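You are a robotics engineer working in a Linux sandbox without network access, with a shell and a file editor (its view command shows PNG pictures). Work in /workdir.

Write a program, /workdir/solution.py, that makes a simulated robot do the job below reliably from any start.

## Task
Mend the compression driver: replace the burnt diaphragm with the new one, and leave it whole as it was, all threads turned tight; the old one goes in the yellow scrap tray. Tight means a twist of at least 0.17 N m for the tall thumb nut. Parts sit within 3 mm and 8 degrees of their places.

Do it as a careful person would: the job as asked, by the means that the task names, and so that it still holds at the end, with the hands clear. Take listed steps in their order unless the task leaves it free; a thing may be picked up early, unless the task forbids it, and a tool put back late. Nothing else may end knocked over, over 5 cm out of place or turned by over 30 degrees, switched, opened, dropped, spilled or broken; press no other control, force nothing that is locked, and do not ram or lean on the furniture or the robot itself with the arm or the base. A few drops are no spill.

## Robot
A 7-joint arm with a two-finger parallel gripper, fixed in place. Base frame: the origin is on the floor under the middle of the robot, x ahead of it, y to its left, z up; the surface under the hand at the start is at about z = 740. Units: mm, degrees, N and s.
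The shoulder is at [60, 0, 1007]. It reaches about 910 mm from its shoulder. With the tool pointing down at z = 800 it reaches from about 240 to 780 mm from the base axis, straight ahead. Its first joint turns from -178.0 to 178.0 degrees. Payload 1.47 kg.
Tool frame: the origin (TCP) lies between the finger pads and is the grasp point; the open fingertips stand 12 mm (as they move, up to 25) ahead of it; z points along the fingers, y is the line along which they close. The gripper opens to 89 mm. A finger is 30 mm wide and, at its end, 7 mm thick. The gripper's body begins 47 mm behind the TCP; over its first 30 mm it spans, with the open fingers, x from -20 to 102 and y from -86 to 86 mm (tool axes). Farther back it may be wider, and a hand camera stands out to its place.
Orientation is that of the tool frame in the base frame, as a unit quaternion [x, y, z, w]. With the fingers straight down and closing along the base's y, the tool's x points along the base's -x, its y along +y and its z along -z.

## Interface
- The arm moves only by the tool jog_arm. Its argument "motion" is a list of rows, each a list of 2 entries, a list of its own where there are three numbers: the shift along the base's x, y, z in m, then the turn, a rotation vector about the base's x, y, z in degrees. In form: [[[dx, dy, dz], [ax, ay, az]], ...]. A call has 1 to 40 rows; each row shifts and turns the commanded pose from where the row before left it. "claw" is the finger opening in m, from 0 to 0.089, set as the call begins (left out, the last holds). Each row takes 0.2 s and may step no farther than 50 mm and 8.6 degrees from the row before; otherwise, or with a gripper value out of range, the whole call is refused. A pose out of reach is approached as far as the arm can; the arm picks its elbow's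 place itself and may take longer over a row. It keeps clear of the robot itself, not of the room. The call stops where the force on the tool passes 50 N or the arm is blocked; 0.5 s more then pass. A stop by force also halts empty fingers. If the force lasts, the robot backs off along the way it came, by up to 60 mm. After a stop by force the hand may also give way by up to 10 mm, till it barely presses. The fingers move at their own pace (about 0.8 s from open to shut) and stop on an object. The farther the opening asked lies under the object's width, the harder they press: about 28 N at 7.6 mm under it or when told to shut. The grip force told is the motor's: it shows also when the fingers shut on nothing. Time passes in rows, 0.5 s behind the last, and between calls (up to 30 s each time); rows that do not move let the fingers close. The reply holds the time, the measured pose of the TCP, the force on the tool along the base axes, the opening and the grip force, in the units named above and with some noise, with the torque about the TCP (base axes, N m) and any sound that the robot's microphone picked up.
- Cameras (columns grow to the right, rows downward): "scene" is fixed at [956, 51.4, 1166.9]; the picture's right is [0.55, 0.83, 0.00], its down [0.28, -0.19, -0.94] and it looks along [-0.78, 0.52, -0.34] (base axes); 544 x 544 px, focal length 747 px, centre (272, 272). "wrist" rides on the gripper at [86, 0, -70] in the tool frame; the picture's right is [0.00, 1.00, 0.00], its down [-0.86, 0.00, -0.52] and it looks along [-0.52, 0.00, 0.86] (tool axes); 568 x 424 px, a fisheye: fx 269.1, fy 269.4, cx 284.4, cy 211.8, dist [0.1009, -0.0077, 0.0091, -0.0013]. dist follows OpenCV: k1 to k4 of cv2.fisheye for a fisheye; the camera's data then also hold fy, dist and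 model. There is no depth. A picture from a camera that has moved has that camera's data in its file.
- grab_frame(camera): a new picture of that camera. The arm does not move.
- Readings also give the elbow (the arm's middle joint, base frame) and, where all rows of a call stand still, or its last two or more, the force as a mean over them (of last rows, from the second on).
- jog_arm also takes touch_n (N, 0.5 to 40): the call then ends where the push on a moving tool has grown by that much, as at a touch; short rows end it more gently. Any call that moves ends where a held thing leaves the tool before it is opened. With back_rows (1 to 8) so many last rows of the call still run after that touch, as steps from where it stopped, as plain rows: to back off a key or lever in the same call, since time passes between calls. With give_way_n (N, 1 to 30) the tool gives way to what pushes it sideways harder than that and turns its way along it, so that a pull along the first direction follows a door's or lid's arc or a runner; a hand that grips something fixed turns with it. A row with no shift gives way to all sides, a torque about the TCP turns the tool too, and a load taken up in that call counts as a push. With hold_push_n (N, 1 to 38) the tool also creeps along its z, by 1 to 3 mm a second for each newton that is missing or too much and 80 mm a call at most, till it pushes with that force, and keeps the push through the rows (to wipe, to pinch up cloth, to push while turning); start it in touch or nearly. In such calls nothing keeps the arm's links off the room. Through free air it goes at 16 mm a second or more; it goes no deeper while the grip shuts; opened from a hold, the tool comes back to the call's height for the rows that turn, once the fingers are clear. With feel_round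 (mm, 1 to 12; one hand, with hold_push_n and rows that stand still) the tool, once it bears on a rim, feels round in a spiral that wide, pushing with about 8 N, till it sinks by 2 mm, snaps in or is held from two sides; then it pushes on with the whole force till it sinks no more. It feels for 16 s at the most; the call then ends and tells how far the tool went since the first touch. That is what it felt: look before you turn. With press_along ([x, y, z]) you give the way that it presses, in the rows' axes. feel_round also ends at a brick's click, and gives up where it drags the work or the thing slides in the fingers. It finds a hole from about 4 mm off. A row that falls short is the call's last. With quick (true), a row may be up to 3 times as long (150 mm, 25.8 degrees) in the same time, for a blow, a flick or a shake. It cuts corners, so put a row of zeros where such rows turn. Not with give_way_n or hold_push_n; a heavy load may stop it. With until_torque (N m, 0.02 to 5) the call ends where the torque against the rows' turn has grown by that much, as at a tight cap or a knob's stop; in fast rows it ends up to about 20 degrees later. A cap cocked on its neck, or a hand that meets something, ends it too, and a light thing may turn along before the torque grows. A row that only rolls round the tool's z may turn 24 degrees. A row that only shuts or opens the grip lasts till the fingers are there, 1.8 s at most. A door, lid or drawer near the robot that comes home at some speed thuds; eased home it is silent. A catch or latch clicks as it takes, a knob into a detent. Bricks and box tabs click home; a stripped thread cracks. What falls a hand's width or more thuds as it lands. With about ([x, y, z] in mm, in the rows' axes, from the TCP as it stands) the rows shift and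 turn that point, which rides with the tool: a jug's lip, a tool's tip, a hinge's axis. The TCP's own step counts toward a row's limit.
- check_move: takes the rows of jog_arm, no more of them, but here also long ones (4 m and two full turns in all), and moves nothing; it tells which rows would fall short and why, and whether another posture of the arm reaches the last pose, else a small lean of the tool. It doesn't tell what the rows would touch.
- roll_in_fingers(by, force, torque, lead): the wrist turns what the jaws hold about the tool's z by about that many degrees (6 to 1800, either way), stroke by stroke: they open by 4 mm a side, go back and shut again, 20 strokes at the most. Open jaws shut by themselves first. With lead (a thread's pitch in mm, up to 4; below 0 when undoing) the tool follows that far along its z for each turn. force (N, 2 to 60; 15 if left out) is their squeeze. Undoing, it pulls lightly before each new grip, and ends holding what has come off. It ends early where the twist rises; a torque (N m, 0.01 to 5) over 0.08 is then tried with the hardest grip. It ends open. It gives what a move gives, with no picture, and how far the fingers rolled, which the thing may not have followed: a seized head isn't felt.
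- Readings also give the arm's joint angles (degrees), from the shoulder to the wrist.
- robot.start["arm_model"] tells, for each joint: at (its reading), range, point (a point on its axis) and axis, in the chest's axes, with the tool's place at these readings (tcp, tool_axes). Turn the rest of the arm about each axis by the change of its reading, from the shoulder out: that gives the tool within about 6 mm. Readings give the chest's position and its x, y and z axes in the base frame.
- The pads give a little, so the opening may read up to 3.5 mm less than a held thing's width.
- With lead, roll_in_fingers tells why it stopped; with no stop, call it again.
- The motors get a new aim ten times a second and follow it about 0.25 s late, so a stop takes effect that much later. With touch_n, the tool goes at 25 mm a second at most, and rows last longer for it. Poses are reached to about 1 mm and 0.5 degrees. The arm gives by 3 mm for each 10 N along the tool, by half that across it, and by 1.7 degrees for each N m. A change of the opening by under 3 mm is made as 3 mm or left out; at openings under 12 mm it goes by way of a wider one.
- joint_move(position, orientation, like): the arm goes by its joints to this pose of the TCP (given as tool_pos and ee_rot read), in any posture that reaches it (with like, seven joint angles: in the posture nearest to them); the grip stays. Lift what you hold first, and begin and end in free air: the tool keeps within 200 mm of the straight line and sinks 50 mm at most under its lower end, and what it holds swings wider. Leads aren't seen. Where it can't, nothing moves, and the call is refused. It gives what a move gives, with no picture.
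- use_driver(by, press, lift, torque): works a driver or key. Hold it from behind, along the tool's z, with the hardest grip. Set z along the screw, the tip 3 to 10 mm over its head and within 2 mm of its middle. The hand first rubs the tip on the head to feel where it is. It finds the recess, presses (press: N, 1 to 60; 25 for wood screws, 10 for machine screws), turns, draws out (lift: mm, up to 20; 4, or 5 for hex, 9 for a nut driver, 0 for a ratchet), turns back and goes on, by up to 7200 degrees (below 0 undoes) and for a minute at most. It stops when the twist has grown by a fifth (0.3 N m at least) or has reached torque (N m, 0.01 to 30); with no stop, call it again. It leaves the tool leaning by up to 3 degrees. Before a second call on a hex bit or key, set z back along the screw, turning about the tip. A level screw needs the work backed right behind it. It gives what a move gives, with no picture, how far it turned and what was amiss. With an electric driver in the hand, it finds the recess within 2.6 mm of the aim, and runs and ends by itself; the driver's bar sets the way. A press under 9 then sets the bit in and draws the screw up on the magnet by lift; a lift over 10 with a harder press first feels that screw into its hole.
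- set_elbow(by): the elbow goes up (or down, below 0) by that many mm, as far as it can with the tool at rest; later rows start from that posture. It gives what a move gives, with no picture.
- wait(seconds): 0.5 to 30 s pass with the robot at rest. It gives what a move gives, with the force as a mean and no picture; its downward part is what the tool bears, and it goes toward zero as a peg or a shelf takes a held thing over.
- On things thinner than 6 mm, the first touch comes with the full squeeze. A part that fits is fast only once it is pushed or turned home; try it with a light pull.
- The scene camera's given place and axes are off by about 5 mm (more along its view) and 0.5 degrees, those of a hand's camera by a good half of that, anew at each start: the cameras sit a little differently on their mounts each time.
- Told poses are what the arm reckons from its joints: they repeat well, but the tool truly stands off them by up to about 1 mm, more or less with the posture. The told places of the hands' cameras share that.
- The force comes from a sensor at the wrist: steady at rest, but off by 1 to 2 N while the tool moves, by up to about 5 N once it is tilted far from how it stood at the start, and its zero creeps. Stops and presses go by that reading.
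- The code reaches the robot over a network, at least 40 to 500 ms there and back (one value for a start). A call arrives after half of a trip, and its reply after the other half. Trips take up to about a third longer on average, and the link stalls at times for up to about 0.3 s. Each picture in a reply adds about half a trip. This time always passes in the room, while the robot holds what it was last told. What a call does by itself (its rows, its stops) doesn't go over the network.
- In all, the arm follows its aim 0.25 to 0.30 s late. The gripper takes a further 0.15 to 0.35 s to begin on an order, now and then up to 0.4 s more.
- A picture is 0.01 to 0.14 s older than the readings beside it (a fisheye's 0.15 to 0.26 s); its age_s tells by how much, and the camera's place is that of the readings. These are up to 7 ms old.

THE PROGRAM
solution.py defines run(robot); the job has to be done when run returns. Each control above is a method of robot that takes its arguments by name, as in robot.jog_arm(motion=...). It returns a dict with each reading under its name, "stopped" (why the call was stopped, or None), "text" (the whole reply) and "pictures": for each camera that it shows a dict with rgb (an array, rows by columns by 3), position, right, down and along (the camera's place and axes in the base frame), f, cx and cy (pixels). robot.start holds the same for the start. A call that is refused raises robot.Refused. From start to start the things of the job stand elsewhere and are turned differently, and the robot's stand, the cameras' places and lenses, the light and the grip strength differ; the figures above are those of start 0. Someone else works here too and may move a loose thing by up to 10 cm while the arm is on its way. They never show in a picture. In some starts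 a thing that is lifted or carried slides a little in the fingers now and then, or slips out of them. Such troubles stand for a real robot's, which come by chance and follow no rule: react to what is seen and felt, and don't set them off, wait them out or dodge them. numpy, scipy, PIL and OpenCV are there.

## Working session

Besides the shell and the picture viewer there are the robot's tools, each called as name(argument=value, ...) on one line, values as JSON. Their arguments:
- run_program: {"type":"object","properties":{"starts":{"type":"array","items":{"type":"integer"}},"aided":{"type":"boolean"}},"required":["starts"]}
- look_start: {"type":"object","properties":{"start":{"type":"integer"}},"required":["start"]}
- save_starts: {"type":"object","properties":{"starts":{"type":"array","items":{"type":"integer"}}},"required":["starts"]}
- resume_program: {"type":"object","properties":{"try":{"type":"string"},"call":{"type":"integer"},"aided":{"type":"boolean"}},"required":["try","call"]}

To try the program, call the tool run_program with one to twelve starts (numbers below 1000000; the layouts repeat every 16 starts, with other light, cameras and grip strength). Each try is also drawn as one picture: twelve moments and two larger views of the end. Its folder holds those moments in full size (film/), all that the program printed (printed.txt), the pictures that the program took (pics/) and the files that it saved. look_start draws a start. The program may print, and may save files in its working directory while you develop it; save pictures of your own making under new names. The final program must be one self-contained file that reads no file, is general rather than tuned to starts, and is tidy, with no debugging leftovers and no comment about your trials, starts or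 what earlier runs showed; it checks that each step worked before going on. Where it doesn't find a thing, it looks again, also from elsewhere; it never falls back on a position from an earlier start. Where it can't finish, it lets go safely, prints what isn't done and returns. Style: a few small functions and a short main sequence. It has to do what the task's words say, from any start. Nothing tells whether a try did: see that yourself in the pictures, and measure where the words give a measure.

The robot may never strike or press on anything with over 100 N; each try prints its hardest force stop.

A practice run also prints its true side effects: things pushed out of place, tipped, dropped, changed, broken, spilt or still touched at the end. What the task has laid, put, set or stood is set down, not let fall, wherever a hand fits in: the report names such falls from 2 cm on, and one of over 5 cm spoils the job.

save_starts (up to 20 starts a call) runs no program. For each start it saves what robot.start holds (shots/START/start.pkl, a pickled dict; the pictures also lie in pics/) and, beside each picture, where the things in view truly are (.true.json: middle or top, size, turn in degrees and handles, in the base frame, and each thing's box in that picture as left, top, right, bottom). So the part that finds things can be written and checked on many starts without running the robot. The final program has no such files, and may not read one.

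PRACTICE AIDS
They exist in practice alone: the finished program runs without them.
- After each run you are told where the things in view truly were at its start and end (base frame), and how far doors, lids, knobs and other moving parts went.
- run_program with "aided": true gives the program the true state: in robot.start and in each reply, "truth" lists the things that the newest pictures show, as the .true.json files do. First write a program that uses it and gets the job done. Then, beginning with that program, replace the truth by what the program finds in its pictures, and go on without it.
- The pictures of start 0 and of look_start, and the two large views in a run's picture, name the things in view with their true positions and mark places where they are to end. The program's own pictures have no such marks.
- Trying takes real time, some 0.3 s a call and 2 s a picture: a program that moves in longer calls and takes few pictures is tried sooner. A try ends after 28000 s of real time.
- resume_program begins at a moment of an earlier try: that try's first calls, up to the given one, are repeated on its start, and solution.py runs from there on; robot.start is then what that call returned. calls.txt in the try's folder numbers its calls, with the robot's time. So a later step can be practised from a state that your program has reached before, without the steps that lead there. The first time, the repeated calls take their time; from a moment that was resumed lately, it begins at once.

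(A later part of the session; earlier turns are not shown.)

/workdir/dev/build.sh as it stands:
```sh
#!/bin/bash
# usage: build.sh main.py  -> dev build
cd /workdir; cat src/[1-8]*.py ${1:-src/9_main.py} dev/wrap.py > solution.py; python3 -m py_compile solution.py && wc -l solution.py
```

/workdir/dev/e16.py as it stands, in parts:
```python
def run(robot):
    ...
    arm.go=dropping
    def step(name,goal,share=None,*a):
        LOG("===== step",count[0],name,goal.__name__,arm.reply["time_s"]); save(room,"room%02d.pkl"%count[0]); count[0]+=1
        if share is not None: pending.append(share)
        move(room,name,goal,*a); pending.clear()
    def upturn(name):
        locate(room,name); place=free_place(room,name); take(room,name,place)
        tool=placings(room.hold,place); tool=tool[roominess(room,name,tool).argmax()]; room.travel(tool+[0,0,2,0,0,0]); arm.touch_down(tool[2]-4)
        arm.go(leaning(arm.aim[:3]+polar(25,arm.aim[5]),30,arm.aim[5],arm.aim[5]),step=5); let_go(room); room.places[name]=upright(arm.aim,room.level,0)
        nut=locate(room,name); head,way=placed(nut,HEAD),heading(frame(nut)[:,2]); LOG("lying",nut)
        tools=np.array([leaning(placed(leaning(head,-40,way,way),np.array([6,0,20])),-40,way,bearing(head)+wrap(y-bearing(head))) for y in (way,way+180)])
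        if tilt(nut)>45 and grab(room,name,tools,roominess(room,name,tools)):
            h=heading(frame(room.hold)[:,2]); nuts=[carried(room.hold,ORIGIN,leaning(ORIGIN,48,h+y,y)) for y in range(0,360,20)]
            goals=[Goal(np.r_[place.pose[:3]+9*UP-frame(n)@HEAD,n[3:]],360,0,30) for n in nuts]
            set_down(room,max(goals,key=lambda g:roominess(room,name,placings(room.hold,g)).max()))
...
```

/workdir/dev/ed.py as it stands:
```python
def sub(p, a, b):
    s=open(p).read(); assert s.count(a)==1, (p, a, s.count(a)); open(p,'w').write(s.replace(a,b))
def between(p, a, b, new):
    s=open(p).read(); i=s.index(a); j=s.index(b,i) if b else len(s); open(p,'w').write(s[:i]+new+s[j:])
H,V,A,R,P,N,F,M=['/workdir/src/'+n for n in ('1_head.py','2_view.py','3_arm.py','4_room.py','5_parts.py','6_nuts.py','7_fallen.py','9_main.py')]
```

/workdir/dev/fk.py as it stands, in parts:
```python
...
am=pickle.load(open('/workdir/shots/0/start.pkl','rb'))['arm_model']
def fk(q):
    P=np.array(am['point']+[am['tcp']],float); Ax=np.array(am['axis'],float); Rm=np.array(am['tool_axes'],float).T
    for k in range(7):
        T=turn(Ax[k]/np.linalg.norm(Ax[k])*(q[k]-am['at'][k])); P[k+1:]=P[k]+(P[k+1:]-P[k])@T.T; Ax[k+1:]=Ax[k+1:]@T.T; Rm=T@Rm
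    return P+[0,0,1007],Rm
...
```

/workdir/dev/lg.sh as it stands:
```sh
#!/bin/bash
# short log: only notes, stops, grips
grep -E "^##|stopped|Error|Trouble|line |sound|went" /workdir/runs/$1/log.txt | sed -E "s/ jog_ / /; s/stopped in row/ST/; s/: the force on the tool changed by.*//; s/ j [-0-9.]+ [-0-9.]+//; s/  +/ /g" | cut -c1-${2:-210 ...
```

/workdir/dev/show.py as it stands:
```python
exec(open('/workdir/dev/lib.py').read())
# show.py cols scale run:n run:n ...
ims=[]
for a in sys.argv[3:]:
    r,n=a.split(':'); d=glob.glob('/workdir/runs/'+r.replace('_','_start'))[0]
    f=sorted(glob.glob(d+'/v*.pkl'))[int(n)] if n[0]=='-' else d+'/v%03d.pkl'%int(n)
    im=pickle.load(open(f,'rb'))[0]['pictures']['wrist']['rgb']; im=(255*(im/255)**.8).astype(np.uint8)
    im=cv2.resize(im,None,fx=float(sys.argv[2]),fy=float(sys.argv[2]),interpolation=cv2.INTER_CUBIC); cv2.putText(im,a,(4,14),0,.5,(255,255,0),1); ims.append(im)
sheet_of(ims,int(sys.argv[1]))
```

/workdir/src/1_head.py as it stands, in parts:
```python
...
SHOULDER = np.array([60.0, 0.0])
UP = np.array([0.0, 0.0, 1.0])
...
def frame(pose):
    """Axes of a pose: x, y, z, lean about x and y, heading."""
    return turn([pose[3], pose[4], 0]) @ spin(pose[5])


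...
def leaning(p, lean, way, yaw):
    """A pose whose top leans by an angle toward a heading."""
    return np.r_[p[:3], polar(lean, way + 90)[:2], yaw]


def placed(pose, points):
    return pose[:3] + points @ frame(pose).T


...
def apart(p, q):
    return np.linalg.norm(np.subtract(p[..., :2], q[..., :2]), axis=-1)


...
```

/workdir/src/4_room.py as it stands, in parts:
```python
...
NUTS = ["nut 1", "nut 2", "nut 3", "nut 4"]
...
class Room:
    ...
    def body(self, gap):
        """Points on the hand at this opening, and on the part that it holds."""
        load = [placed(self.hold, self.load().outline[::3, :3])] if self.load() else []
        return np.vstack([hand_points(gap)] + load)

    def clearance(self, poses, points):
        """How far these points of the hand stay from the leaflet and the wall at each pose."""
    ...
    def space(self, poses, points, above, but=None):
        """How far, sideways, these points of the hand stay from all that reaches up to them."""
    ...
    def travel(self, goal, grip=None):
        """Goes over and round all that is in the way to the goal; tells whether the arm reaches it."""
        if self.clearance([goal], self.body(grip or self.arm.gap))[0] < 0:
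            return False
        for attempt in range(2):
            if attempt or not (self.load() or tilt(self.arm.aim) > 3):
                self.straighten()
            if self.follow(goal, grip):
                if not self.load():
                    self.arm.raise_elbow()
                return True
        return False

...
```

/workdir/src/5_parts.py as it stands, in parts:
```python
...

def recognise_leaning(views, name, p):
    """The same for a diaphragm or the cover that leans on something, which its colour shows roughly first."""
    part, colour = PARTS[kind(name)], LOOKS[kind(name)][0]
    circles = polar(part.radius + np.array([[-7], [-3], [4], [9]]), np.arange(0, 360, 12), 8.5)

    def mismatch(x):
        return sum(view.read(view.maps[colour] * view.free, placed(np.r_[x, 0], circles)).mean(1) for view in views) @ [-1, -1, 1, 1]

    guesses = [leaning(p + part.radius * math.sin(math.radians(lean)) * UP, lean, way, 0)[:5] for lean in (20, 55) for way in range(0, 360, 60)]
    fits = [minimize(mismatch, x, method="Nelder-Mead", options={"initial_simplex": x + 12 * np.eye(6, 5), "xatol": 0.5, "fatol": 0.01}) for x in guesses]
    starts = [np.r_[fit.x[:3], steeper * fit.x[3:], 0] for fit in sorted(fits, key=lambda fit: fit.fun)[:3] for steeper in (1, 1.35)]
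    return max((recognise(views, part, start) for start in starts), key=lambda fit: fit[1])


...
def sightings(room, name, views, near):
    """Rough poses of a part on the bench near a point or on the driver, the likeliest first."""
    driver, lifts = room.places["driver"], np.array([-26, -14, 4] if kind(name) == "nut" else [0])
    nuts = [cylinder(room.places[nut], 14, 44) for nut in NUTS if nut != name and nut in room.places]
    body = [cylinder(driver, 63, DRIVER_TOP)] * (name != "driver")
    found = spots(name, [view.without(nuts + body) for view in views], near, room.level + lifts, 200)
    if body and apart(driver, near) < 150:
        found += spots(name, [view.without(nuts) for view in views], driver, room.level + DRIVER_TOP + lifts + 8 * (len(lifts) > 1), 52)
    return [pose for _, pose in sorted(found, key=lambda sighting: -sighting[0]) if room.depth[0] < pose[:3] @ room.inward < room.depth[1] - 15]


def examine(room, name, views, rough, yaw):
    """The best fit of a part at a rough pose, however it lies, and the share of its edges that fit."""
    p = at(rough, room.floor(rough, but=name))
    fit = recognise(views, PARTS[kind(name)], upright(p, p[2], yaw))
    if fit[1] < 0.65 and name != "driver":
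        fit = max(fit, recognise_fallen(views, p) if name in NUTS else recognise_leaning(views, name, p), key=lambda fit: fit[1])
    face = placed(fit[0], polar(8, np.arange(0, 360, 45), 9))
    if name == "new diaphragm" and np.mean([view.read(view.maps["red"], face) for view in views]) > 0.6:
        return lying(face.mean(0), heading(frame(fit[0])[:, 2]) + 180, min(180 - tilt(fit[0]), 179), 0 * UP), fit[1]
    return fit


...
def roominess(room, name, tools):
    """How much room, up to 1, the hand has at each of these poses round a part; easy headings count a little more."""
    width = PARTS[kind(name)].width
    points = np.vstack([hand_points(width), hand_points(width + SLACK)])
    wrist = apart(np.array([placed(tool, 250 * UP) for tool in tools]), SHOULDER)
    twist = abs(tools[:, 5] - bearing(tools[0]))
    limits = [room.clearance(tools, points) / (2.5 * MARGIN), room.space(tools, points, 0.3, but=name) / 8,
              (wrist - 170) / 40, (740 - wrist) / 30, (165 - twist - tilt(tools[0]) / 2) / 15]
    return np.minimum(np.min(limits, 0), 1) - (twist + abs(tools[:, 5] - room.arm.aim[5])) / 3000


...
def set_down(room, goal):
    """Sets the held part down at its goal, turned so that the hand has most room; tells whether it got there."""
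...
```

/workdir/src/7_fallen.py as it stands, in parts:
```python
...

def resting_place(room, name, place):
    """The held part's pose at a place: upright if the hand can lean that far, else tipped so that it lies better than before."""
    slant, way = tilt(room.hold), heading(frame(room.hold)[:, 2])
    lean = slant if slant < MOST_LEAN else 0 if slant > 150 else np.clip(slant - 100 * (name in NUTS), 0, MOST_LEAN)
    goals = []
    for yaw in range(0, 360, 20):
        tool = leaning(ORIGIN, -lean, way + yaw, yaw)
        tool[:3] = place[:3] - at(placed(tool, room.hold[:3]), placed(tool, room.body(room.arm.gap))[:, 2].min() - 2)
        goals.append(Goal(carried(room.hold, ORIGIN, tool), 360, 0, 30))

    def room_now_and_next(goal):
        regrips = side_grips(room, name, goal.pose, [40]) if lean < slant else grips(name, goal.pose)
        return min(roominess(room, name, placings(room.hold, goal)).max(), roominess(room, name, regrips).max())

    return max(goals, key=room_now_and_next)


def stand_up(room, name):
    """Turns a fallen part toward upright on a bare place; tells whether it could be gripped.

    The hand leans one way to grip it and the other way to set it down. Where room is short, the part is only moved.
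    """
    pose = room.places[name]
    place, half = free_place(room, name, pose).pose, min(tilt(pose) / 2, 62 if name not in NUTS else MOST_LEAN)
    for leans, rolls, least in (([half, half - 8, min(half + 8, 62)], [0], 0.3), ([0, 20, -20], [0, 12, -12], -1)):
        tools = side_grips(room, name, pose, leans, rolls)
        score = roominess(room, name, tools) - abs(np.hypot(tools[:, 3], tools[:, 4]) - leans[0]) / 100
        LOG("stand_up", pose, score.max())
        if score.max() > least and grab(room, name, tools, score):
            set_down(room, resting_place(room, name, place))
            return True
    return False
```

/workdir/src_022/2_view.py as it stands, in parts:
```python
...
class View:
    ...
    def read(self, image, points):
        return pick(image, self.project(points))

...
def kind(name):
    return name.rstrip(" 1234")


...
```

```bash
cd /workdir && dev/lg.sh 025_start2 190 | sed -n '/== upturn/,$p' | tail -40; tail -6 runs/025_start2/log.txt | cut -c1-330
```

```text
## ===== upturn
## locate nut 3 last [-46.85 408.83 747.79] fit [-46.69 408.77 747.78 -0. 0. 474.72] 0.73
## free [213.18 415.34 739.2 ] 63.11
## grab nut 3 [-46.69 408.77 802.78 -0. 0. 254.63] 1.16
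1484 2363.8 [0.0, 0.0, -6.0] 0 {'touch_n': 3.0} -> [211.3, 414.6, 794.3] 160.0 F [0.3, 0.4, 0.2] M [-0.04, 0.04, 0.02] g 24.8 27.7 ST 3
## locate nut 3 last [175.4 427.18 739.2 ] fit [178.75 427.11 734.85 -0.82 -6.22 -0. ] 0.3
## locate nut 3 last [175.4 427.18 739.2 ] fit [211.13 414.54 749.63 -20.94 -82.47 0. ] 0.64
## lying [211.13 414.54 749.63 -20.94 -82.47 0. ]
## grab nut 3 [184.56 421.29 771.88 9.84 38.77 -14.25] 0.71
1504 2414.8 [0.0, 0.0, -54.1] 10 -> [225.6, 438.1, 807.2] -120.8 F [-1.7, -1.6, 2.6] M [0.27, -0.32, 0.07] g 24.1 28.1 ST 4: the force on the tool passed its limit at 50 N (the 
1498 2395.6 jog_ [0.0, 0.0, 0.0] 0  -> [200.0, 417.3, 790.5] -14.2 F [0.07, -0.7, 0.47] M [0.06, -0.06, -0.03] g 35.6 0.0 j -3.0 37.0  
1499 2398.3 jog_ [-15.0, 3.8, -18.4] 0 {'touch_n': 4} -> [184.6, 421.1, 772.8] -14.2 F [0.2, -0.4, 0.5] M [0.03, -0.03, -0.01] g 35.6 0.1 j -1.6 36.0  
1500 2400.8 jog_ [0.0, 0.0, 0.0] 0 {'claw': 0.0128} -> [184.7, 421.0, 772.8] -14.3 F [0.25, -0.39, 0.55] M [0.05, -0.01, -0.02] g 24.1 28.0 j -1.6 36.0  
1501 2403.2 jog_ [0.0, 0.0, 20.0] 0  -> [184.8, 421.2, 793.1] -14.3 F [0.1, -0.3, -0.1] M [0.05, -0.02, 0.01] g 24.1 27.9 j -1.8 38.0  
1503 2412.9 jog_ [38.3, 11.3, 33.5] 205  -> [222.8, 432.5, 826.1] -138.5 F [-0.9, -0.6, -0.2] M [0.09, -0.11, 0.07] g 24.1 27.9 j 26.9 -150.2  
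1504 2414.8 jog_ [0.0, 0.0, -54.1] 10  -> [225.6, 438.1, 807.2] -120.8 F [-1.7, -1.6, 2.6] M [0.27, -0.32, 0.07] g 24.1 28.1 j 29.5 -161.2 stopped in row 4: the force on the tool passed its limit at 50 N (the  
```

```bash
cd /workdir && dev/lg.sh 025_start9 170 | sed -n '/step 16/,$p' | head -60; echo; dev/lg.sh 025_start12 170 | sed -n '/step 17/,$p' | head -30
```

```text
## ===== step 16 new diaphragm diaphragm_seat 1053.7
## locate driver last [315.77 471.01 740.7 ] fit [ 315.65 470.71 740.48 -0. -0. -209.76] 0.83
## seat [ 315.65 470.71 790.7 0. 0. -209.76]
## locate new diaphragm last [ 49.09 493.67 740. ] fit [ 47.08 493.37 744.86 -4.25 6.48 46.97] 0.85
## grab new diaphragm [ 49.81 495.16 768.84 -4.25 6.48 236.5 ] 1.09
## DROP new diaphragm 0.72 [249.8 477. 843.3]
## locate new diaphragm last [289.55 473.19 818.7 ] fit [288.39 476.9 810.88 -0. 0. 39.68] 0.12
## locate new diaphragm last [289.55 473.19 818.7 ] fit [ 174.09 501.65 757.18 -118.15 134.46 0. ] 0.62
## free [156.09 495.65 740.7 ] 54.0
## stand_up [ 174.09 501.65 757.18 -118.15 134.46 0. ] 0.95
## grab new diaphragm [166.73 488.85 767.39 53.69 -31. 60. ] 0.95
## free [393.65 368.71 740.7 ] 66.38

## ===== step 17 new diaphragm free_place 1291.2
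## free [ 83.24 364.9 739.9 ] 70.73
## locate new diaphragm last [233.07 604.44 790.61] fit [ 233.19 604.43 790.25 0. 0. -162.07] 0.86
## grab new diaphragm [233.19 604.43 814.45 0. 0. 9.01] 1.34
## DROP new diaphragm 0.18 [207.9 554.5 840.8]
## locate new diaphragm last [188.99 517.03 767.9 ] fit [ 187.84 519.73 769.45 -0. -0. -164.92] 0.09
## locate new diaphragm last [188.99 517.03 767.9 ] fit [ 187.84 519.73 769.45 -0. -0. -164.92] 0.09
## locate new diaphragm last [188.99 517.03 767.9 ] fit [ 187.84 519.73 769.45 -0. -0. -164.92] 0.09
## locate new diaphragm last [188.99 517.03 767.9 ] fit [ 187.84 519.73 769.45 -0. -0. -164.92] 0.09
## locate new diaphragm last [188.99 517.03 767.9 ] fit [ 187.84 519.73 769.45 -0. -0. -164.92] 0.09
## locate new diaphragm last [188.99 517.03 767.9 ] fit [ 187.84 519.73 769.45 -0. -0. -164.92] 0.09
## locate new diaphragm last [188.99 517.03 767.9 ] fit [ 187.84 519.73 769.45 -0. -0. -164.92] 0.09
## locate new diaphragm last [188.99 517.03 767.9 ] fit [ 187.84 519.73 769.45 -0. -0. -164.92] 0.09
## locate new diaphragm last [188.99 517.03 767.9 ] fit [ 187.84 519.73 769.45 -0. -0. -164.92] 0.09
## locate new diaphragm last [188.99 517.03 767.9 ] fit [ 187.84 519.73 769.45 -0. -0. -164.92] 0.09
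## locate new diaphragm last [188.99 517.03 767.9 ] fit [ 187.84 519.73 769.45 -0. -0. -164.92] 0.09
## locate new diaphragm last [188.99 517.03 767.9 ] fit [ 187.84 519.73 769.45 -0. -0. -164.92] 0.09
```

```bash
cd /workdir && dev/lg.sh 025_start11 170 | sed -n '/== upturn/,$p' | head -30
```

```text
## ===== upturn
## locate nut 3 last [ 2.04 409.81 748.5 ] fit [ 2.01 409.76 748.35 0. 0. 185.34] 0.82
## free [353.01 370.92 740.1 ] 63.55
## grab nut 3 [ 2.01 409.76 803.35 0. 0. 98.06] 1.33
1012 1961.4 [0.0, 0.0, -6.0] 0 {'touch_n': 3.0} -> [356.2, 371.2, 795.6] 52.6 F [0.5, 0.5, -0.5] M [-0.15, 0.09, 0.01] g 24.6 27.7 ST 3
## locate nut 3 last [378.78 400.94 740.1 ] fit [377.53 395.6 736.62 -3.63 -5.64 -0. ] 0.16
## locate nut 3 last [378.78 400.94 740.1 ] fit [353.63 366.81 744.36 -58.85 45.53 -0. ] 0.57
## lying [353.63 366.81 744.36 -58.85 45.53 -0. ]
## grab nut 3 [369.68 387.55 773.16 31.64 -24.48 52.27] 0.96
## hold nut 3 [-38.52 0.72 -4.3 0.3 114.37 -52.4 ] -> [-38.23 0.68 -3.95 0.42 117.75 -52.62] 0.16
1035 2014.8 [-4.8, -5.1, -17.8] 0 {'touch_n': 3} -> [373.1, 388.2, 778.3] 40.4 F [0.3, 0.3, 2.8] M [0.16, -0.21, 0.06] g 24.2 28.0 ST 3
## approach nut 3 [ 5.78 6.13 20.83]
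## hold nut 3 [-38.52 0.72 -4.3 0.3 114.37 -52.4 ] -> [-38.46 0.68 -4. 0.54 117.63 -52.68] 0.18
1041 2020.8 [-3.2, -3.9, -16.0] 0 {'touch_n': 3} -> [370.9, 386.3, 778.3] 40.8 F [0.3, 0.0, 2.0] M [0.09, -0.14, 0.01] g 24.2 27.7 ST 2
## approach nut 3 [ 3.58 4.23 20.83]
## ===== step 22 nut 3 parking_pin 2022.1
 File "solution.py", line 1410, in run
 File "solution.py", line 1379, in run
 File "solution.py", line 1357, in step
 File "solution.py", line 1078, in move
 File "solution.py", line 932, in locate
KeyError: 'nut 3'
```

```bash
cd /workdir && grep -n "^150[234] " runs/025_start2/log.txt | cut -c1-400; tail -5 runs/025_start2/calls.txt | cut -c1-600; ls runs/025_start2/film | tail -3; sed -n '/stand_up/,$p' runs/025_start9/log.txt | tail -150 | cut -c1-260 | awk 'NR<14 || NR%12==0'
```

```text
1458:1503 2412.9 jog_ [38.3, 11.3, 33.5] 205  -> [222.8, 432.5, 826.1] -138.5 F [-0.9, -0.6, -0.2] M [0.09, -0.11, 0.07] g 24.1 27.9 j 26.9 -150.2  
1459:1504 2414.8 jog_ [0.0, 0.0, -54.1] 10  -> [225.6, 438.1, 807.2] -120.8 F [-1.7, -1.6, 2.6] M [0.27, -0.32, 0.07] g 24.1 28.1 j 29.5 -161.2 stopped in row 4: the force on the tool passed its limit at 50 N (the  
1500 2400.8 s jog_arm
1501 2403.2 s jog_arm
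1502 2404.0 s check_move
1503 2412.9 s jog_arm
1504 2414.8 s jog_arm
09_1534s.png
10_1993s.png
11_2415s.png
765 check 36 would fall short: row 15, 16, 17, 18, 19, 20, 21, 22, 23, 24, 25, 26, 27, 28 (row 15: the arm is stretched; short by 0.0 mm and 7.0 degrees; no clear posture reaches the last pose from here)
766 check 36 would fall short: row 17, 18, 19, 20, 21, 22, 23, 24, 25, 26, 27, 28 (row 17: the arm is stretched; short by 0.0 mm and 6.0 degrees; no clear posture reaches the last pose from here)
767 check 30 would fall short: row 14, 15, 16, 17, 18, 19, 20, 21, 22 (row 14: the arm is stretched; short by 7.0 mm and 7.0 degrees; no clear posture reaches the last pose from here)
768 check 36 would fall short: row 15, 16, 17, 18, 19, 20, 21, 22, 23, 24, 25, 26, 27, 28 (row 15: the arm is stretched; short by 2.0 mm and 5.0 degrees; no clear posture reaches the last pose from here)
769 check 30 would fall short: row 15, 16, 17, 18, 19, 20, 21, 22 (row 15: the arm is stretched; short by 10.0 mm and 5.0 degrees; no clear posture reaches the last pose from here)
770 check 20 would fall short: row 9, 10, 11, 12, 13, 14, 15, 16, 17, 18, 19, 20 (row 9: the arm is stretched; short by 2.0 mm and 4.0 degrees; no clear posture reaches the last pose from here)
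771 check 33 would fall short: row 17, 18, 19, 20, 21, 22, 23, 24, 25, 32 (row 17: the arm is stretched; short by 10.0 mm and 3.0 degrees; no clear posture reaches the last pose from here)
772 check 23 would fall short: row 12, 13, 14, 15, 16, 17, 18, 19, 20, 21, 22, 23 (row 12: the arm is stretched; short by 4.0 mm and 10.0 degrees; no clear posture reaches the last pose from here)
773 check 22 would fall short: row 13, 14, 15, 16, 17, 18, 19, 20, 21, 22 (row 13: the arm is stretched; short by 19.0 mm and 4.0 degrees; no clear posture reaches the last pose from here)
774 check 27 would fall short: row 17, 19, 20, 21, 22, 23, 24, 25, 26, 27 (row 17: the arm would meet the robot's body; short by 6.0 mm and 0.0 degrees; no clear posture reaches the last pose from here)
775 check 37 would fall short: row 14, 15, 16, 17, 18, 19, 20, 21, 22, 23, 24, 25 (row 14: the arm is stretched; short by 3.0 mm and 4.0 degrees; no clear posture reaches the last pose from here)
776 1304.9 set_ [0.0, 0.0, 0.0] 0 {'by': 300} -> [362.0, 318.3, 840.4] 58.2 F [0.7, -0.3, -0.4] M [0.06, 0.11, -0.02] g 55.2 28.1 j -67.0 -25.1  ['out of reach, approached as far as the arm can: row 1']
777 check 26 would fall short: row 12, 13, 14, 15, 16, 17, 18, 19, 20, 24, 25 (row 12: the arm is stretched; short by 13.0 mm and 7.0 degrees; no clear posture reaches the last pose from here)
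788 check 25 would fall short: row 11, 12, 13, 14, 15, 16, 17, 18, 19, 23, 24 (row 11: the arm is stretched; short by 8.0 mm and 7.0 degrees; no clear posture reaches the last pose from here)
800 check 32 would fall short: row 14, 15, 16, 17, 18, 19, 20, 21, 22, 23, 24, 25, 26, 31 (row 14: the arm is stretched; short by 0.0 mm and 6.0 degrees; no clear posture reaches the last pose from here)
812 check 36 would fall short: row 17, 18, 19, 20, 21, 22, 23, 24, 25, 26, 27, 28 (row 17: the arm is stretched; short by 0.0 mm and 6.0 degrees; no clear posture reaches the last pose from here)
824 check 32 would fall short: row 14, 15, 16, 17, 18, 19, 20, 21, 22, 23, 24, 25, 26, 28, 29, 30, 31 (row 14: the arm is stretched; short by 2.0 mm and 7.0 degrees; no clear posture reaches the last pose from her
836 check 31 would fall short: row 15, 16, 17, 18, 19, 20, 21, 22, 23, 24, 25 (row 15: the arm is stretched; short by 0.0 mm and 5.0 degrees; no clear posture reaches the last pose from here)
848 check 26 would fall short: row 12, 13, 14, 15, 16, 17, 18, 19, 20 (row 12: the arm is stretched; short by 3.0 mm and 3.0 degrees; no clear posture reaches the last pose from here)
860 check 36 would fall short: row 15, 16, 17, 18, 19, 20, 21, 22, 23, 24, 25, 26, 27, 28 (row 15: the arm is stretched; short by 2.0 mm and 5.0 degrees; no clear posture reaches the last pose from here)
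872 check 26 would fall short: row 12, 13, 14, 15, 16, 17, 18, 19, 20, 23, 24, 25 (row 12: the arm is stretched; short by 3.0 mm and 1.0 degrees; no clear posture reaches the last pose from here)
884 check 31 would fall short: row 13, 14, 15, 16, 17, 18, 19, 20, 21, 22, 23, 24, 25, 28, 29, 30 (row 13: the arm is stretched; short by 6.0 mm and 5.0 degrees; no clear posture reaches the last pose from here)
896 check 26 would fall short: row 13, 14, 15, 16, 17, 18, 19, 20, 24, 25 (row 13: the arm is stretched; short by 4.0 mm and 2.0 degrees; no clear posture reaches the last pose from here)
908 check 20 would fall short: row 9, 10, 11, 12, 13, 14, 15, 16, 17, 18, 19, 20 (row 9: the arm is stretched; short by 2.0 mm and 3.0 degrees; no clear posture reaches the last pose from here)
```

View /workdir/runs/025_start2/film.png

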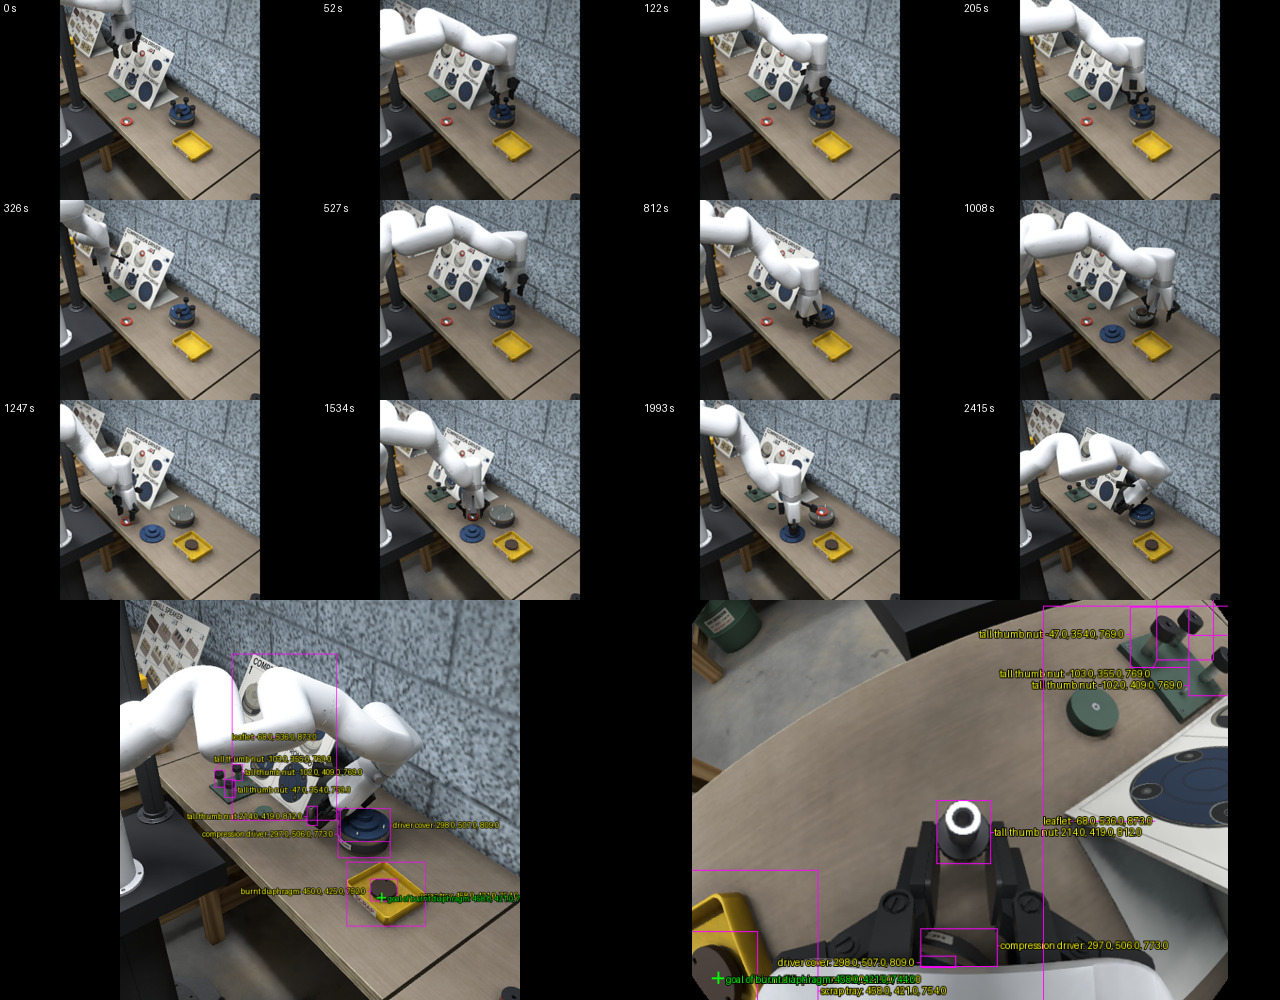

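```bash
cd /workdir && cat > dev/t22.py <<'EOF'
exec(open('/workdir/dev/fk.py').read().split("if __name__")[0])
print(am)
P,Rm=fk(np.array([0,0,0,100,0,100,0.])); print(P.round(),Rm.round(2))
lo,hi=np.array(am['range']).T
def reach(lean,way,z=775):
    q=np.array([0,20,0,90,0,70,0.]); out=None
    for r in range(380,900,10):
        pose=leaning(np.array([60+r,0,z]),lean,way,0)
        def c(x):
            P,Rm=fk(x); return np.r_[P[-1]-pose[:3],200*Rotation.from_matrix(Rm@(frame(pose)*[1,-1,-1]).T).as_rotvec(),0.002*x[2]]
        s=least_squares(c,np.clip(q,lo+1,hi-1),bounds=(lo,hi)); q=s.x
        if s.cost<1: out=r,round(float(apart(placed(pose,250*UP),SHOULDER))),round(float(np.linalg.norm(placed(pose,300*UP)-[60,0,1007]))),q.round()
        elif out: return out
for lean,way in [(0,0),(25,0),(52,0),(52,45),(52,90),(52,135),(25,180),(52,180),(25,90)]: print(lean,way,reach(lean,way))
EOF
python3 dev/t22.py; grep -n -A22 "## grab new diaphragm \[166" runs/025_start9/log.txt | cut -c1-270
```

```text
{'at': [61.21, -2.11, 0.65, 105.37, 0.02, 76.76, -118.13], 'range': [[-175.0, 175.0], [-116.0, 118.0], [-175.0, 175.0], [-3.0, 181.0], [-175.0, 175.0], [-95.0, 178.0], [-175.0, 175.0]], 'point': [[60.0, 0.0, 0.0], [60.0, 0.0, 0.0], [54.8, -9.4, 292.8], [79.6, 36.8, 294.7], [245.2, 346.4, 291.6], [245.2, 346.4, 291.6], [281.1, 413.4, 194.6]], 'axis': [[0.0, 0.0, 1.0], [-0.8764, 0.4817, 0.0], [-0.0177, -0.0322, 0.9993], [-0.8817, 0.4718, -0.0004], [0.4593, 0.8582, -0.2294], [-0.8817, 0.4718, -0.0001], [0.0, -0.0003, -1.0]], 'slides': [False, False, False, False, False, False, False], 'tcp': [281.1, 413.4, 44.8], 'tool_axes': [[-1.0, 0.0004, 0.0], [0.0004, 1.0, -0.0003], [0.0, -0.0003, -1.0]]}
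[[  60.    0. 1007.]
 [  60.    0. 1007.]
 [  60.    0. 1300.]
 [ 113.   -0. 1300.]
 [ 463.   -0. 1317.]
 [ 463.   -0. 1317.]
 [ 502.   -0. 1200.]
 [ 450.   -0. 1059.]] [[ 0.94 -0.   -0.34]
 [-0.   -1.   -0.  ]
 [-0.34  0.   -0.94]]
0 0 (720, 720, 723, array([ 0., 71.,  0., 37.,  0., 72.,  0.]))
25 0 (610, 716, 738, array([ 0., 72.,  0., 34.,  0., 99.,  0.]))
52 0 (500, 697, 738, array([  0.,  79.,   0.,  29.,   0., 125.,   0.]))
52 45 (550, 703, 738, array([ 13.,  77.,  -0.,  33., -28., 114.,  11.]))
52 90 (690, 718, 731, array([ 16.,  81.,  -0.,  30., -49.,  89.,  26.]))
52 135 (830, 705, 685, array([  8.,  84.,  -0.,  28., -58.,  47.,  42.]))
25 180 (820, 714, 694, array([ 0., 81.,  0., 28.,  0., 46.,  0.]))
52 180 (870, 673, 635, array([ 0., 85.,  0., 37., -0.,  6.,  0.]))
25 90 (710, 718, 722, array([  8.,  71.,  -0.,  39., -26.,  75.,  16.]))
525:## grab new diaphragm [166.73 488.85 767.39  53.69 -31.    60.  ] 0.95
526-539 1194.6 jog_ [-59.2, -34.6, -62.0] -105 {'claw': 0.0663} -> [156.5, 470.4, 778.0] 59.8 F [0.6, -0.3, 0.5] M [-0.06, 0.08, 0.09] g 65.2 0.1 j -37.9 40.2  
527-540 1196.1 set_ [0.0, 0.0, 0.0] 0 {'by': 300} -> [155.8, 471.3, 778.1] 60.1 F [0.4, -0.1, 0.6] M [-0.07, 0.06, 0.04] g 65.2 0.1 j -21.7 23.8  ['out of reach, approached as far as the arm can: row 1']
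528-541 1197.4 jog_ [0.0, 0.0, 0.0] 0  -> [156.1, 471.0, 777.8] 60.2 F [0.44, -0.22, 0.58] M [-0.07, 0.06, 0.04] g 65.2 0.1 j -21.8 23.9  
529-542 1199.9 jog_ [10.6, 18.4, -11.3] 0 {'touch_n': 4} -> [166.2, 489.3, 766.5] 60.2 F [0.2, -0.2, 0.4] M [-0.04, 0.05, 0.04] g 65.2 0.0 j -22.1 23.9  
530-543 1202.2 jog_ [0.0, 0.0, 0.0] 0 {'claw': 0.0433} -> [166.7, 489.6, 766.8] 60.2 F [0.45, -0.31, 0.7] M [-0.04, 0.06, 0.07] g 55.2 27.5 j -22.2 23.9  
531-544 1204.6 jog_ [0.0, 0.0, 20.0] 0  -> [166.7, 489.1, 787.1] 60.2 F [0.4, -0.2, 0.3] M [-0.06, 0.06, 0.05] g 55.2 27.7 j -23.0 21.9  
532-545 check 27 would fall short: row 24, 25 (row 24: the arm would meet the robot's body; short by 1.0 mm and 7.0 degrees; another posture of the arm reaches the last pose)
533-546 check 29 would fall short: row 25, 26, 27 (row 25: the arm would meet the robot's body; short by 1.0 mm and 4.0 degrees; another posture of the arm reaches the last pose)
534-547 check 29 would fall short: row 26, 27 (row 26: the arm would meet the robot's body; short by 0.0 mm and 7.0 degrees; another posture of the arm reaches the last pose)
535-548 check 27 would fall short: row 24, 25 (row 24: the arm would meet the robot's body; short by 3.0 mm and 7.0 degrees; another posture of the arm reaches the last pose)
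536-549 check 29 would fall short: row 25, 26, 27 (row 25: the arm would meet the robot's body; short by 1.0 mm and 7.0 degrees; another posture of the arm reaches the last pose)
537-550 check 27 would fall short: row 24, 25 (row 24: the arm would meet the robot's body; short by 6.0 mm and 7.0 degrees; another posture of the arm reaches the last pose)
538-551 check 33 would fall short: row 27, 28, 29, 30, 31 (row 27: the arm would meet the robot's body; short by 1.0 mm and 5.0 degrees; another posture of the arm reaches the last pose)
539-552 check 27 would fall short: row 24, 25 (row 24: the arm would meet the robot's body; short by 10.0 mm and 6.0 degrees; another posture of the arm reaches the last pose)
540-553 check 39 would fall short: row 31, 32, 33, 34, 35, 36, 37 (row 31: the arm would meet the robot's body; short by 2.0 mm and 4.0 degrees; another posture of the arm reaches the last pose)
541-554 check 34 would fall short: row 14, 15, 16, 17, 32 (row 14: the arm would meet the robot's body; short by 14.0 mm and 5.0 degrees; another posture of the arm reaches the last pose)
542-555 check 23 would fall short: row 18, 19, 20, 21, 22, 23 (row 18: the arm would meet the robot's body; short by 5.0 mm and 2.0 degrees; another posture of the arm reaches the last pose)
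543-556 check 30 would fall short: row 24, 25, 26, 27 (row 24: the arm would meet the robot's body; short by 0.0 mm and 4.0 degrees; another posture of the arm reaches the last pose)
544-557 check 32 would fall short: row 25, 26, 27, 28, 29 (row 25: the arm would meet the robot's body; short by 0.0 mm and 7.0 degrees; another posture of the arm reaches the last pose)
545-558 check 32 would fall short: row 26, 27, 28, 29 (row 26: the arm would meet the robot's body; short by 0.0 mm and 4.0 degrees; another posture of the arm reaches the last pose)
546-559 check 30 would fall short: row 25, 26, 27 (row 25: the arm would meet the robot's body; short by 3.0 mm and 7.0 degrees; another posture of the arm reaches the last pose)
547-560 check 32 would fall short: row 26, 27, 28, 29 (row 26: the arm would meet the robot's body; short by 1.0 mm and 7.0 degrees; another posture of the arm reaches the last pose)
```

```bash
cd /workdir && sed -n '/step 17/,$p' runs/025_start12/log.txt | grep " picture" | cut -c1-200; N=$(sed -n '/DROP new diaphragm 0.18/,$p' runs/025_start12/log.txt | grep " picture" | cut -d' ' -f1 | head -6 | sed 's/^/025_12:/'); python3 dev/show.py 3 1 $N
```

```text
612 picture [('compres', [233.0, 604.0, 773.0], 18.0, 0), ('new dia', [233.0, 604.0, 798.0], 18.0, 0), ('driver ', [211.0, 403.0, 759.0], 21.0, 0), ('tall th', [-153.0, 404.0, 769.0], 118.0, 0), ('tal
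616 picture [('compres', [233.0, 604.0, 773.0], 18.0, 0), ('new dia', [233.0, 604.0, 798.0], 18.0, 0), ('driver ', [211.0, 403.0, 759.0], 21.0, 0), ('tall th', [-153.0, 404.0, 769.0], 118.0, 0), ('tal
620 picture [('compres', [233.0, 604.0, 773.0], 18.0, 0), ('new dia', [233.0, 604.0, 798.0], 18.0, 0), ('driver ', [211.0, 403.0, 759.0], 21.0, 0), ('tall th', [-153.0, 404.0, 769.0], 118.0, 0), ('tal
624 picture [('compres', [233.0, 604.0, 773.0], 18.0, 0), ('new dia', [233.0, 604.0, 798.0], 18.0, 0), ('driver ', [211.0, 403.0, 759.0], 21.0, 0), ('tall th', [-153.0, 404.0, 769.0], 118.0, 0), ('tal
638 picture [('compres', [233.0, 604.0, 773.0], 18.0, 0), ('new dia', [199.0, 539.0, 769.0], -8.0, 71), ('driver ', [211.0, 403.0, 759.0], 21.0, 0), ('tall th', [-153.0, 404.0, 769.0], 118.0, 0), ('ta
642 picture [('compres', [233.0, 604.0, 773.0], 18.0, 0), ('new dia', [199.0, 539.0, 769.0], -8.0, 71), ('driver ', [211.0, 403.0, 759.0], 21.0, 0), ('tall th', [-153.0, 404.0, 769.0], 118.0, 0), ('ta
646 picture [('compres', [233.0, 604.0, 773.0], 18.0, 0), ('new dia', [199.0, 539.0, 769.0], -8.0, 71), ('driver ', [211.0, 403.0, 759.0], 21.0, 0), ('tall th', [-153.0, 404.0, 769.0], 118.0, 0), ('ta
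650 picture [('compres', [233.0, 604.0, 773.0], 18.0, 0), ('new dia', [199.0, 539.0, 769.0], -8.0, 71), ('driver ', [211.0, 403.0, 759.0], 21.0, 0), ('tall th', [-153.0, 404.0, 769.0], 118.0, 0), ('ta
654 picture [('compres', [233.0, 604.0, 773.0], 18.0, 0), ('new dia', [199.0, 539.0, 769.0], -8.0, 71), ('driver ', [211.0, 403.0, 759.0], 21.0, 0), ('tall th', [-153.0, 404.0, 769.0], 118.0, 0), ('ta
658 picture [('compres', [233.0, 604.0, 773.0], 18.0, 0), ('new dia', [199.0, 539.0, 769.0], -8.0, 71), ('driver ', [211.0, 403.0, 759.0], 21.0, 0), ('tall th', [-153.0, 404.0, 769.0], 118.0, 0), ('ta
662 picture [('compres', [233.0, 604.0, 773.0], 18.0, 0), ('new dia', [199.0, 539.0, 769.0], -8.0, 71), ('driver ', [211.0, 403.0, 759.0], 21.0, 0), ('tall th', [-153.0, 404.0, 769.0], 118.0, 0), ('ta
666 picture [('compres', [233.0, 604.0, 773.0], 18.0, 0), ('new dia', [199.0, 539.0, 769.0], -8.0, 71), ('driver ', [211.0, 403.0, 759.0], 21.0, 0), ('tall th', [-153.0, 404.0, 769.0], 118.0, 0), ('ta
670 picture [('compres', [233.0, 604.0, 773.0], 18.0, 0), ('new dia', [199.0, 539.0, 769.0], -8.0, 71), ('driver ', [211.0, 403.0, 759.0], 21.0, 0), ('tall th', [-153.0, 404.0, 769.0], 118.0, 0), ('ta
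674 picture [('compres', [233.0, 604.0, 773.0], 18.0, 0), ('new dia', [199.0, 539.0, 769.0], -8.0, 71), ('driver ', [211.0, 403.0, 759.0], 21.0, 0), ('tall th', [-153.0, 404.0, 769.0], 118.0, 0), ('ta
678 picture [('compres', [233.0, 604.0, 773.0], 18.0, 0), ('new dia', [199.0, 539.0, 769.0], -8.0, 71), ('driver ', [211.0, 403.0, 759.0], 21.0, 0), ('tall th', [-153.0, 404.0, 769.0], 118.0, 0), ('ta
682 picture [('compres', [233.0, 604.0, 773.0], 18.0, 0), ('new dia', [199.0, 539.0, 769.0], -8.0, 71), ('driver ', [211.0, 403.0, 759.0], 21.0, 0), ('tall th', [-153.0, 404.0, 769.0], 118.0, 0), ('ta
```

View /workdir/pics/a.png

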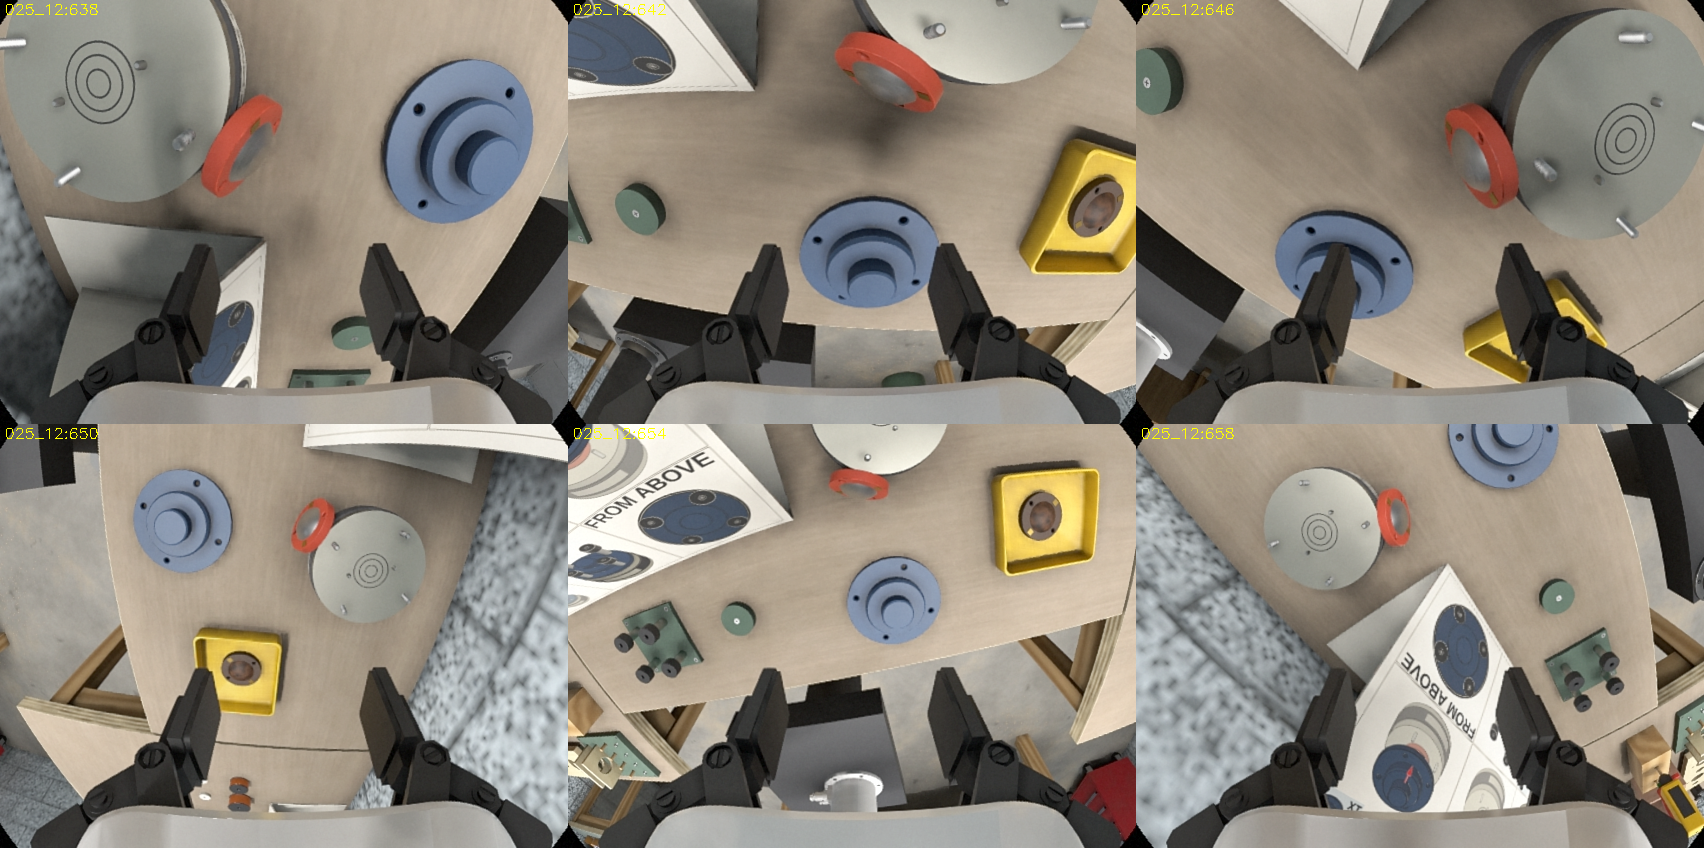

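```bash
cd /workdir && cat > /tmp/e.py <<'EOF'
exec(open('/workdir/dev/ed.py').read())
sub(P,'''np.array([-26, -14, 4] if kind(name) == "nut" else [0])''','''np.array([-26, -14, 4] if name in NUTS else [0, 22])''')
sub(P,'''lifts + 8 * (len(lifts) > 1), 52)''','''lifts + 8 * (name in NUTS), 52)''')
sub(P,'def recognise_leaning(views, name, p):','def recognise_leaning(views, name, p, yaw):')
sub(P,'steeper * fit.x[3:], 0]','steeper * fit.x[3:], yaw]')
sub(P,'recognise_leaning(views, name, p), key','recognise_leaning(views, name, p, yaw), key')
sub(R,'''        if self.clearance([goal], self.body(grip or self.arm.gap))[0] < 0:
            return False
''','''        points = self.body(grip or self.arm.gap)
        if self.clearance([goal], points) < 0 or self.space([goal], points, -3) < 0:
            return False
''')
sub(P,'(740 - wrist) / 30','(715 - wrist) / 25')
sub(F,'def resting_place(room, name, place):\n    """The held part\'s pose at a place: upright if the hand can lean that far, else tipped so that it lies better than before."""',
 'def resting_places(room, name, place):\n    """The held part\'s poses at a place, the roomiest first: upright if the hand can lean that far, else tipped so that it lies better."""')
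sub(F,'return max(goals, key=room_now_and_next)','return sorted(goals, key=room_now_and_next, reverse=True)')
sub(F,'''            set_down(room, resting_place(room, name, place))
            return True
    return False
''','''            return any(set_down(room, goal) for goal in resting_places(room, name, place)[:12:2])
    return False
''')
sub(F,'; tells whether it could be gripped.','; tells whether that worked.')
EOF
python3 /tmp/e.py; python3 dev/t18.py 025_12:17:n:638,642,646 025_12:17:n:650,654,658 025_12:17:n:662,666,670
```

```text
025_12:17:n:638,642,646 ([199.0, 539.0, 769.0], -8.0, 71) [[-4.0, -8.0, -7.0]]
    [202.08 546.8  767.34  64.12 -29.23  19.13] tilt 70 share 0.71 9.0s
025_12:17:n:650,654,658 ([199.0, 539.0, 769.0], -8.0, 71) [[-6.0, -10.0, -7.0]]
    [201.95 547.1  767.83  64.62 -29.09  20.59] tilt 71 share 0.74 10.1s
025_12:17:n:662,666,670 ([199.0, 539.0, 769.0], -8.0, 71) [[-6.0, -10.0, -7.0]]
    [202.16 547.26 765.21  64.02 -28.76  20.28] tilt 70 share 0.74 10.4s
```

```bash
cd /workdir && python3 - <<'EOF'
s=open('dev/e16.py').read()
i=s.index('    def upturn'); 
s=s[:i]+'''    try:
        for name in ("nut 1","nut 2"): step(name,parking_pin,None,unscrew)
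        for name in ("nut 4","nut 3"): step(name,parking_pin,rng.uniform(0,.9),unscrew)
        step("cover",free_place,rng.uniform(0,.8))
        step("burnt diaphragm",tray_floor,rng.uniform(0.1,.9))
        step("new diaphragm",diaphragm_seat,rng.uniform(.3,1))
        step("new diaphragm",free_place,rng.uniform(0,.8))
        step("new diaphragm",diaphragm_seat,rng.uniform(.3,1))
        step("cover",cover_seat,rng.uniform(.3,1))
        step("nut 3",own_stud,rng.uniform(.3,1),unscrew,screw_on)
        step("nut 4",own_stud,rng.uniform(0,1),unscrew,screw_on); print("all ok")
    except Trouble as t: print(count[0]-1,t)
'''
s=s.replace('    def step(','    globals()["print"]=lambda *a,**k: None if "slipped from the fingers" in a else __import__("builtins").print(*a,**k)\n    def step(')
open('dev/e17.py','w').write(s)
EOF
dev/build.sh dev/e17.py
```

```text
1413 solution.py
```

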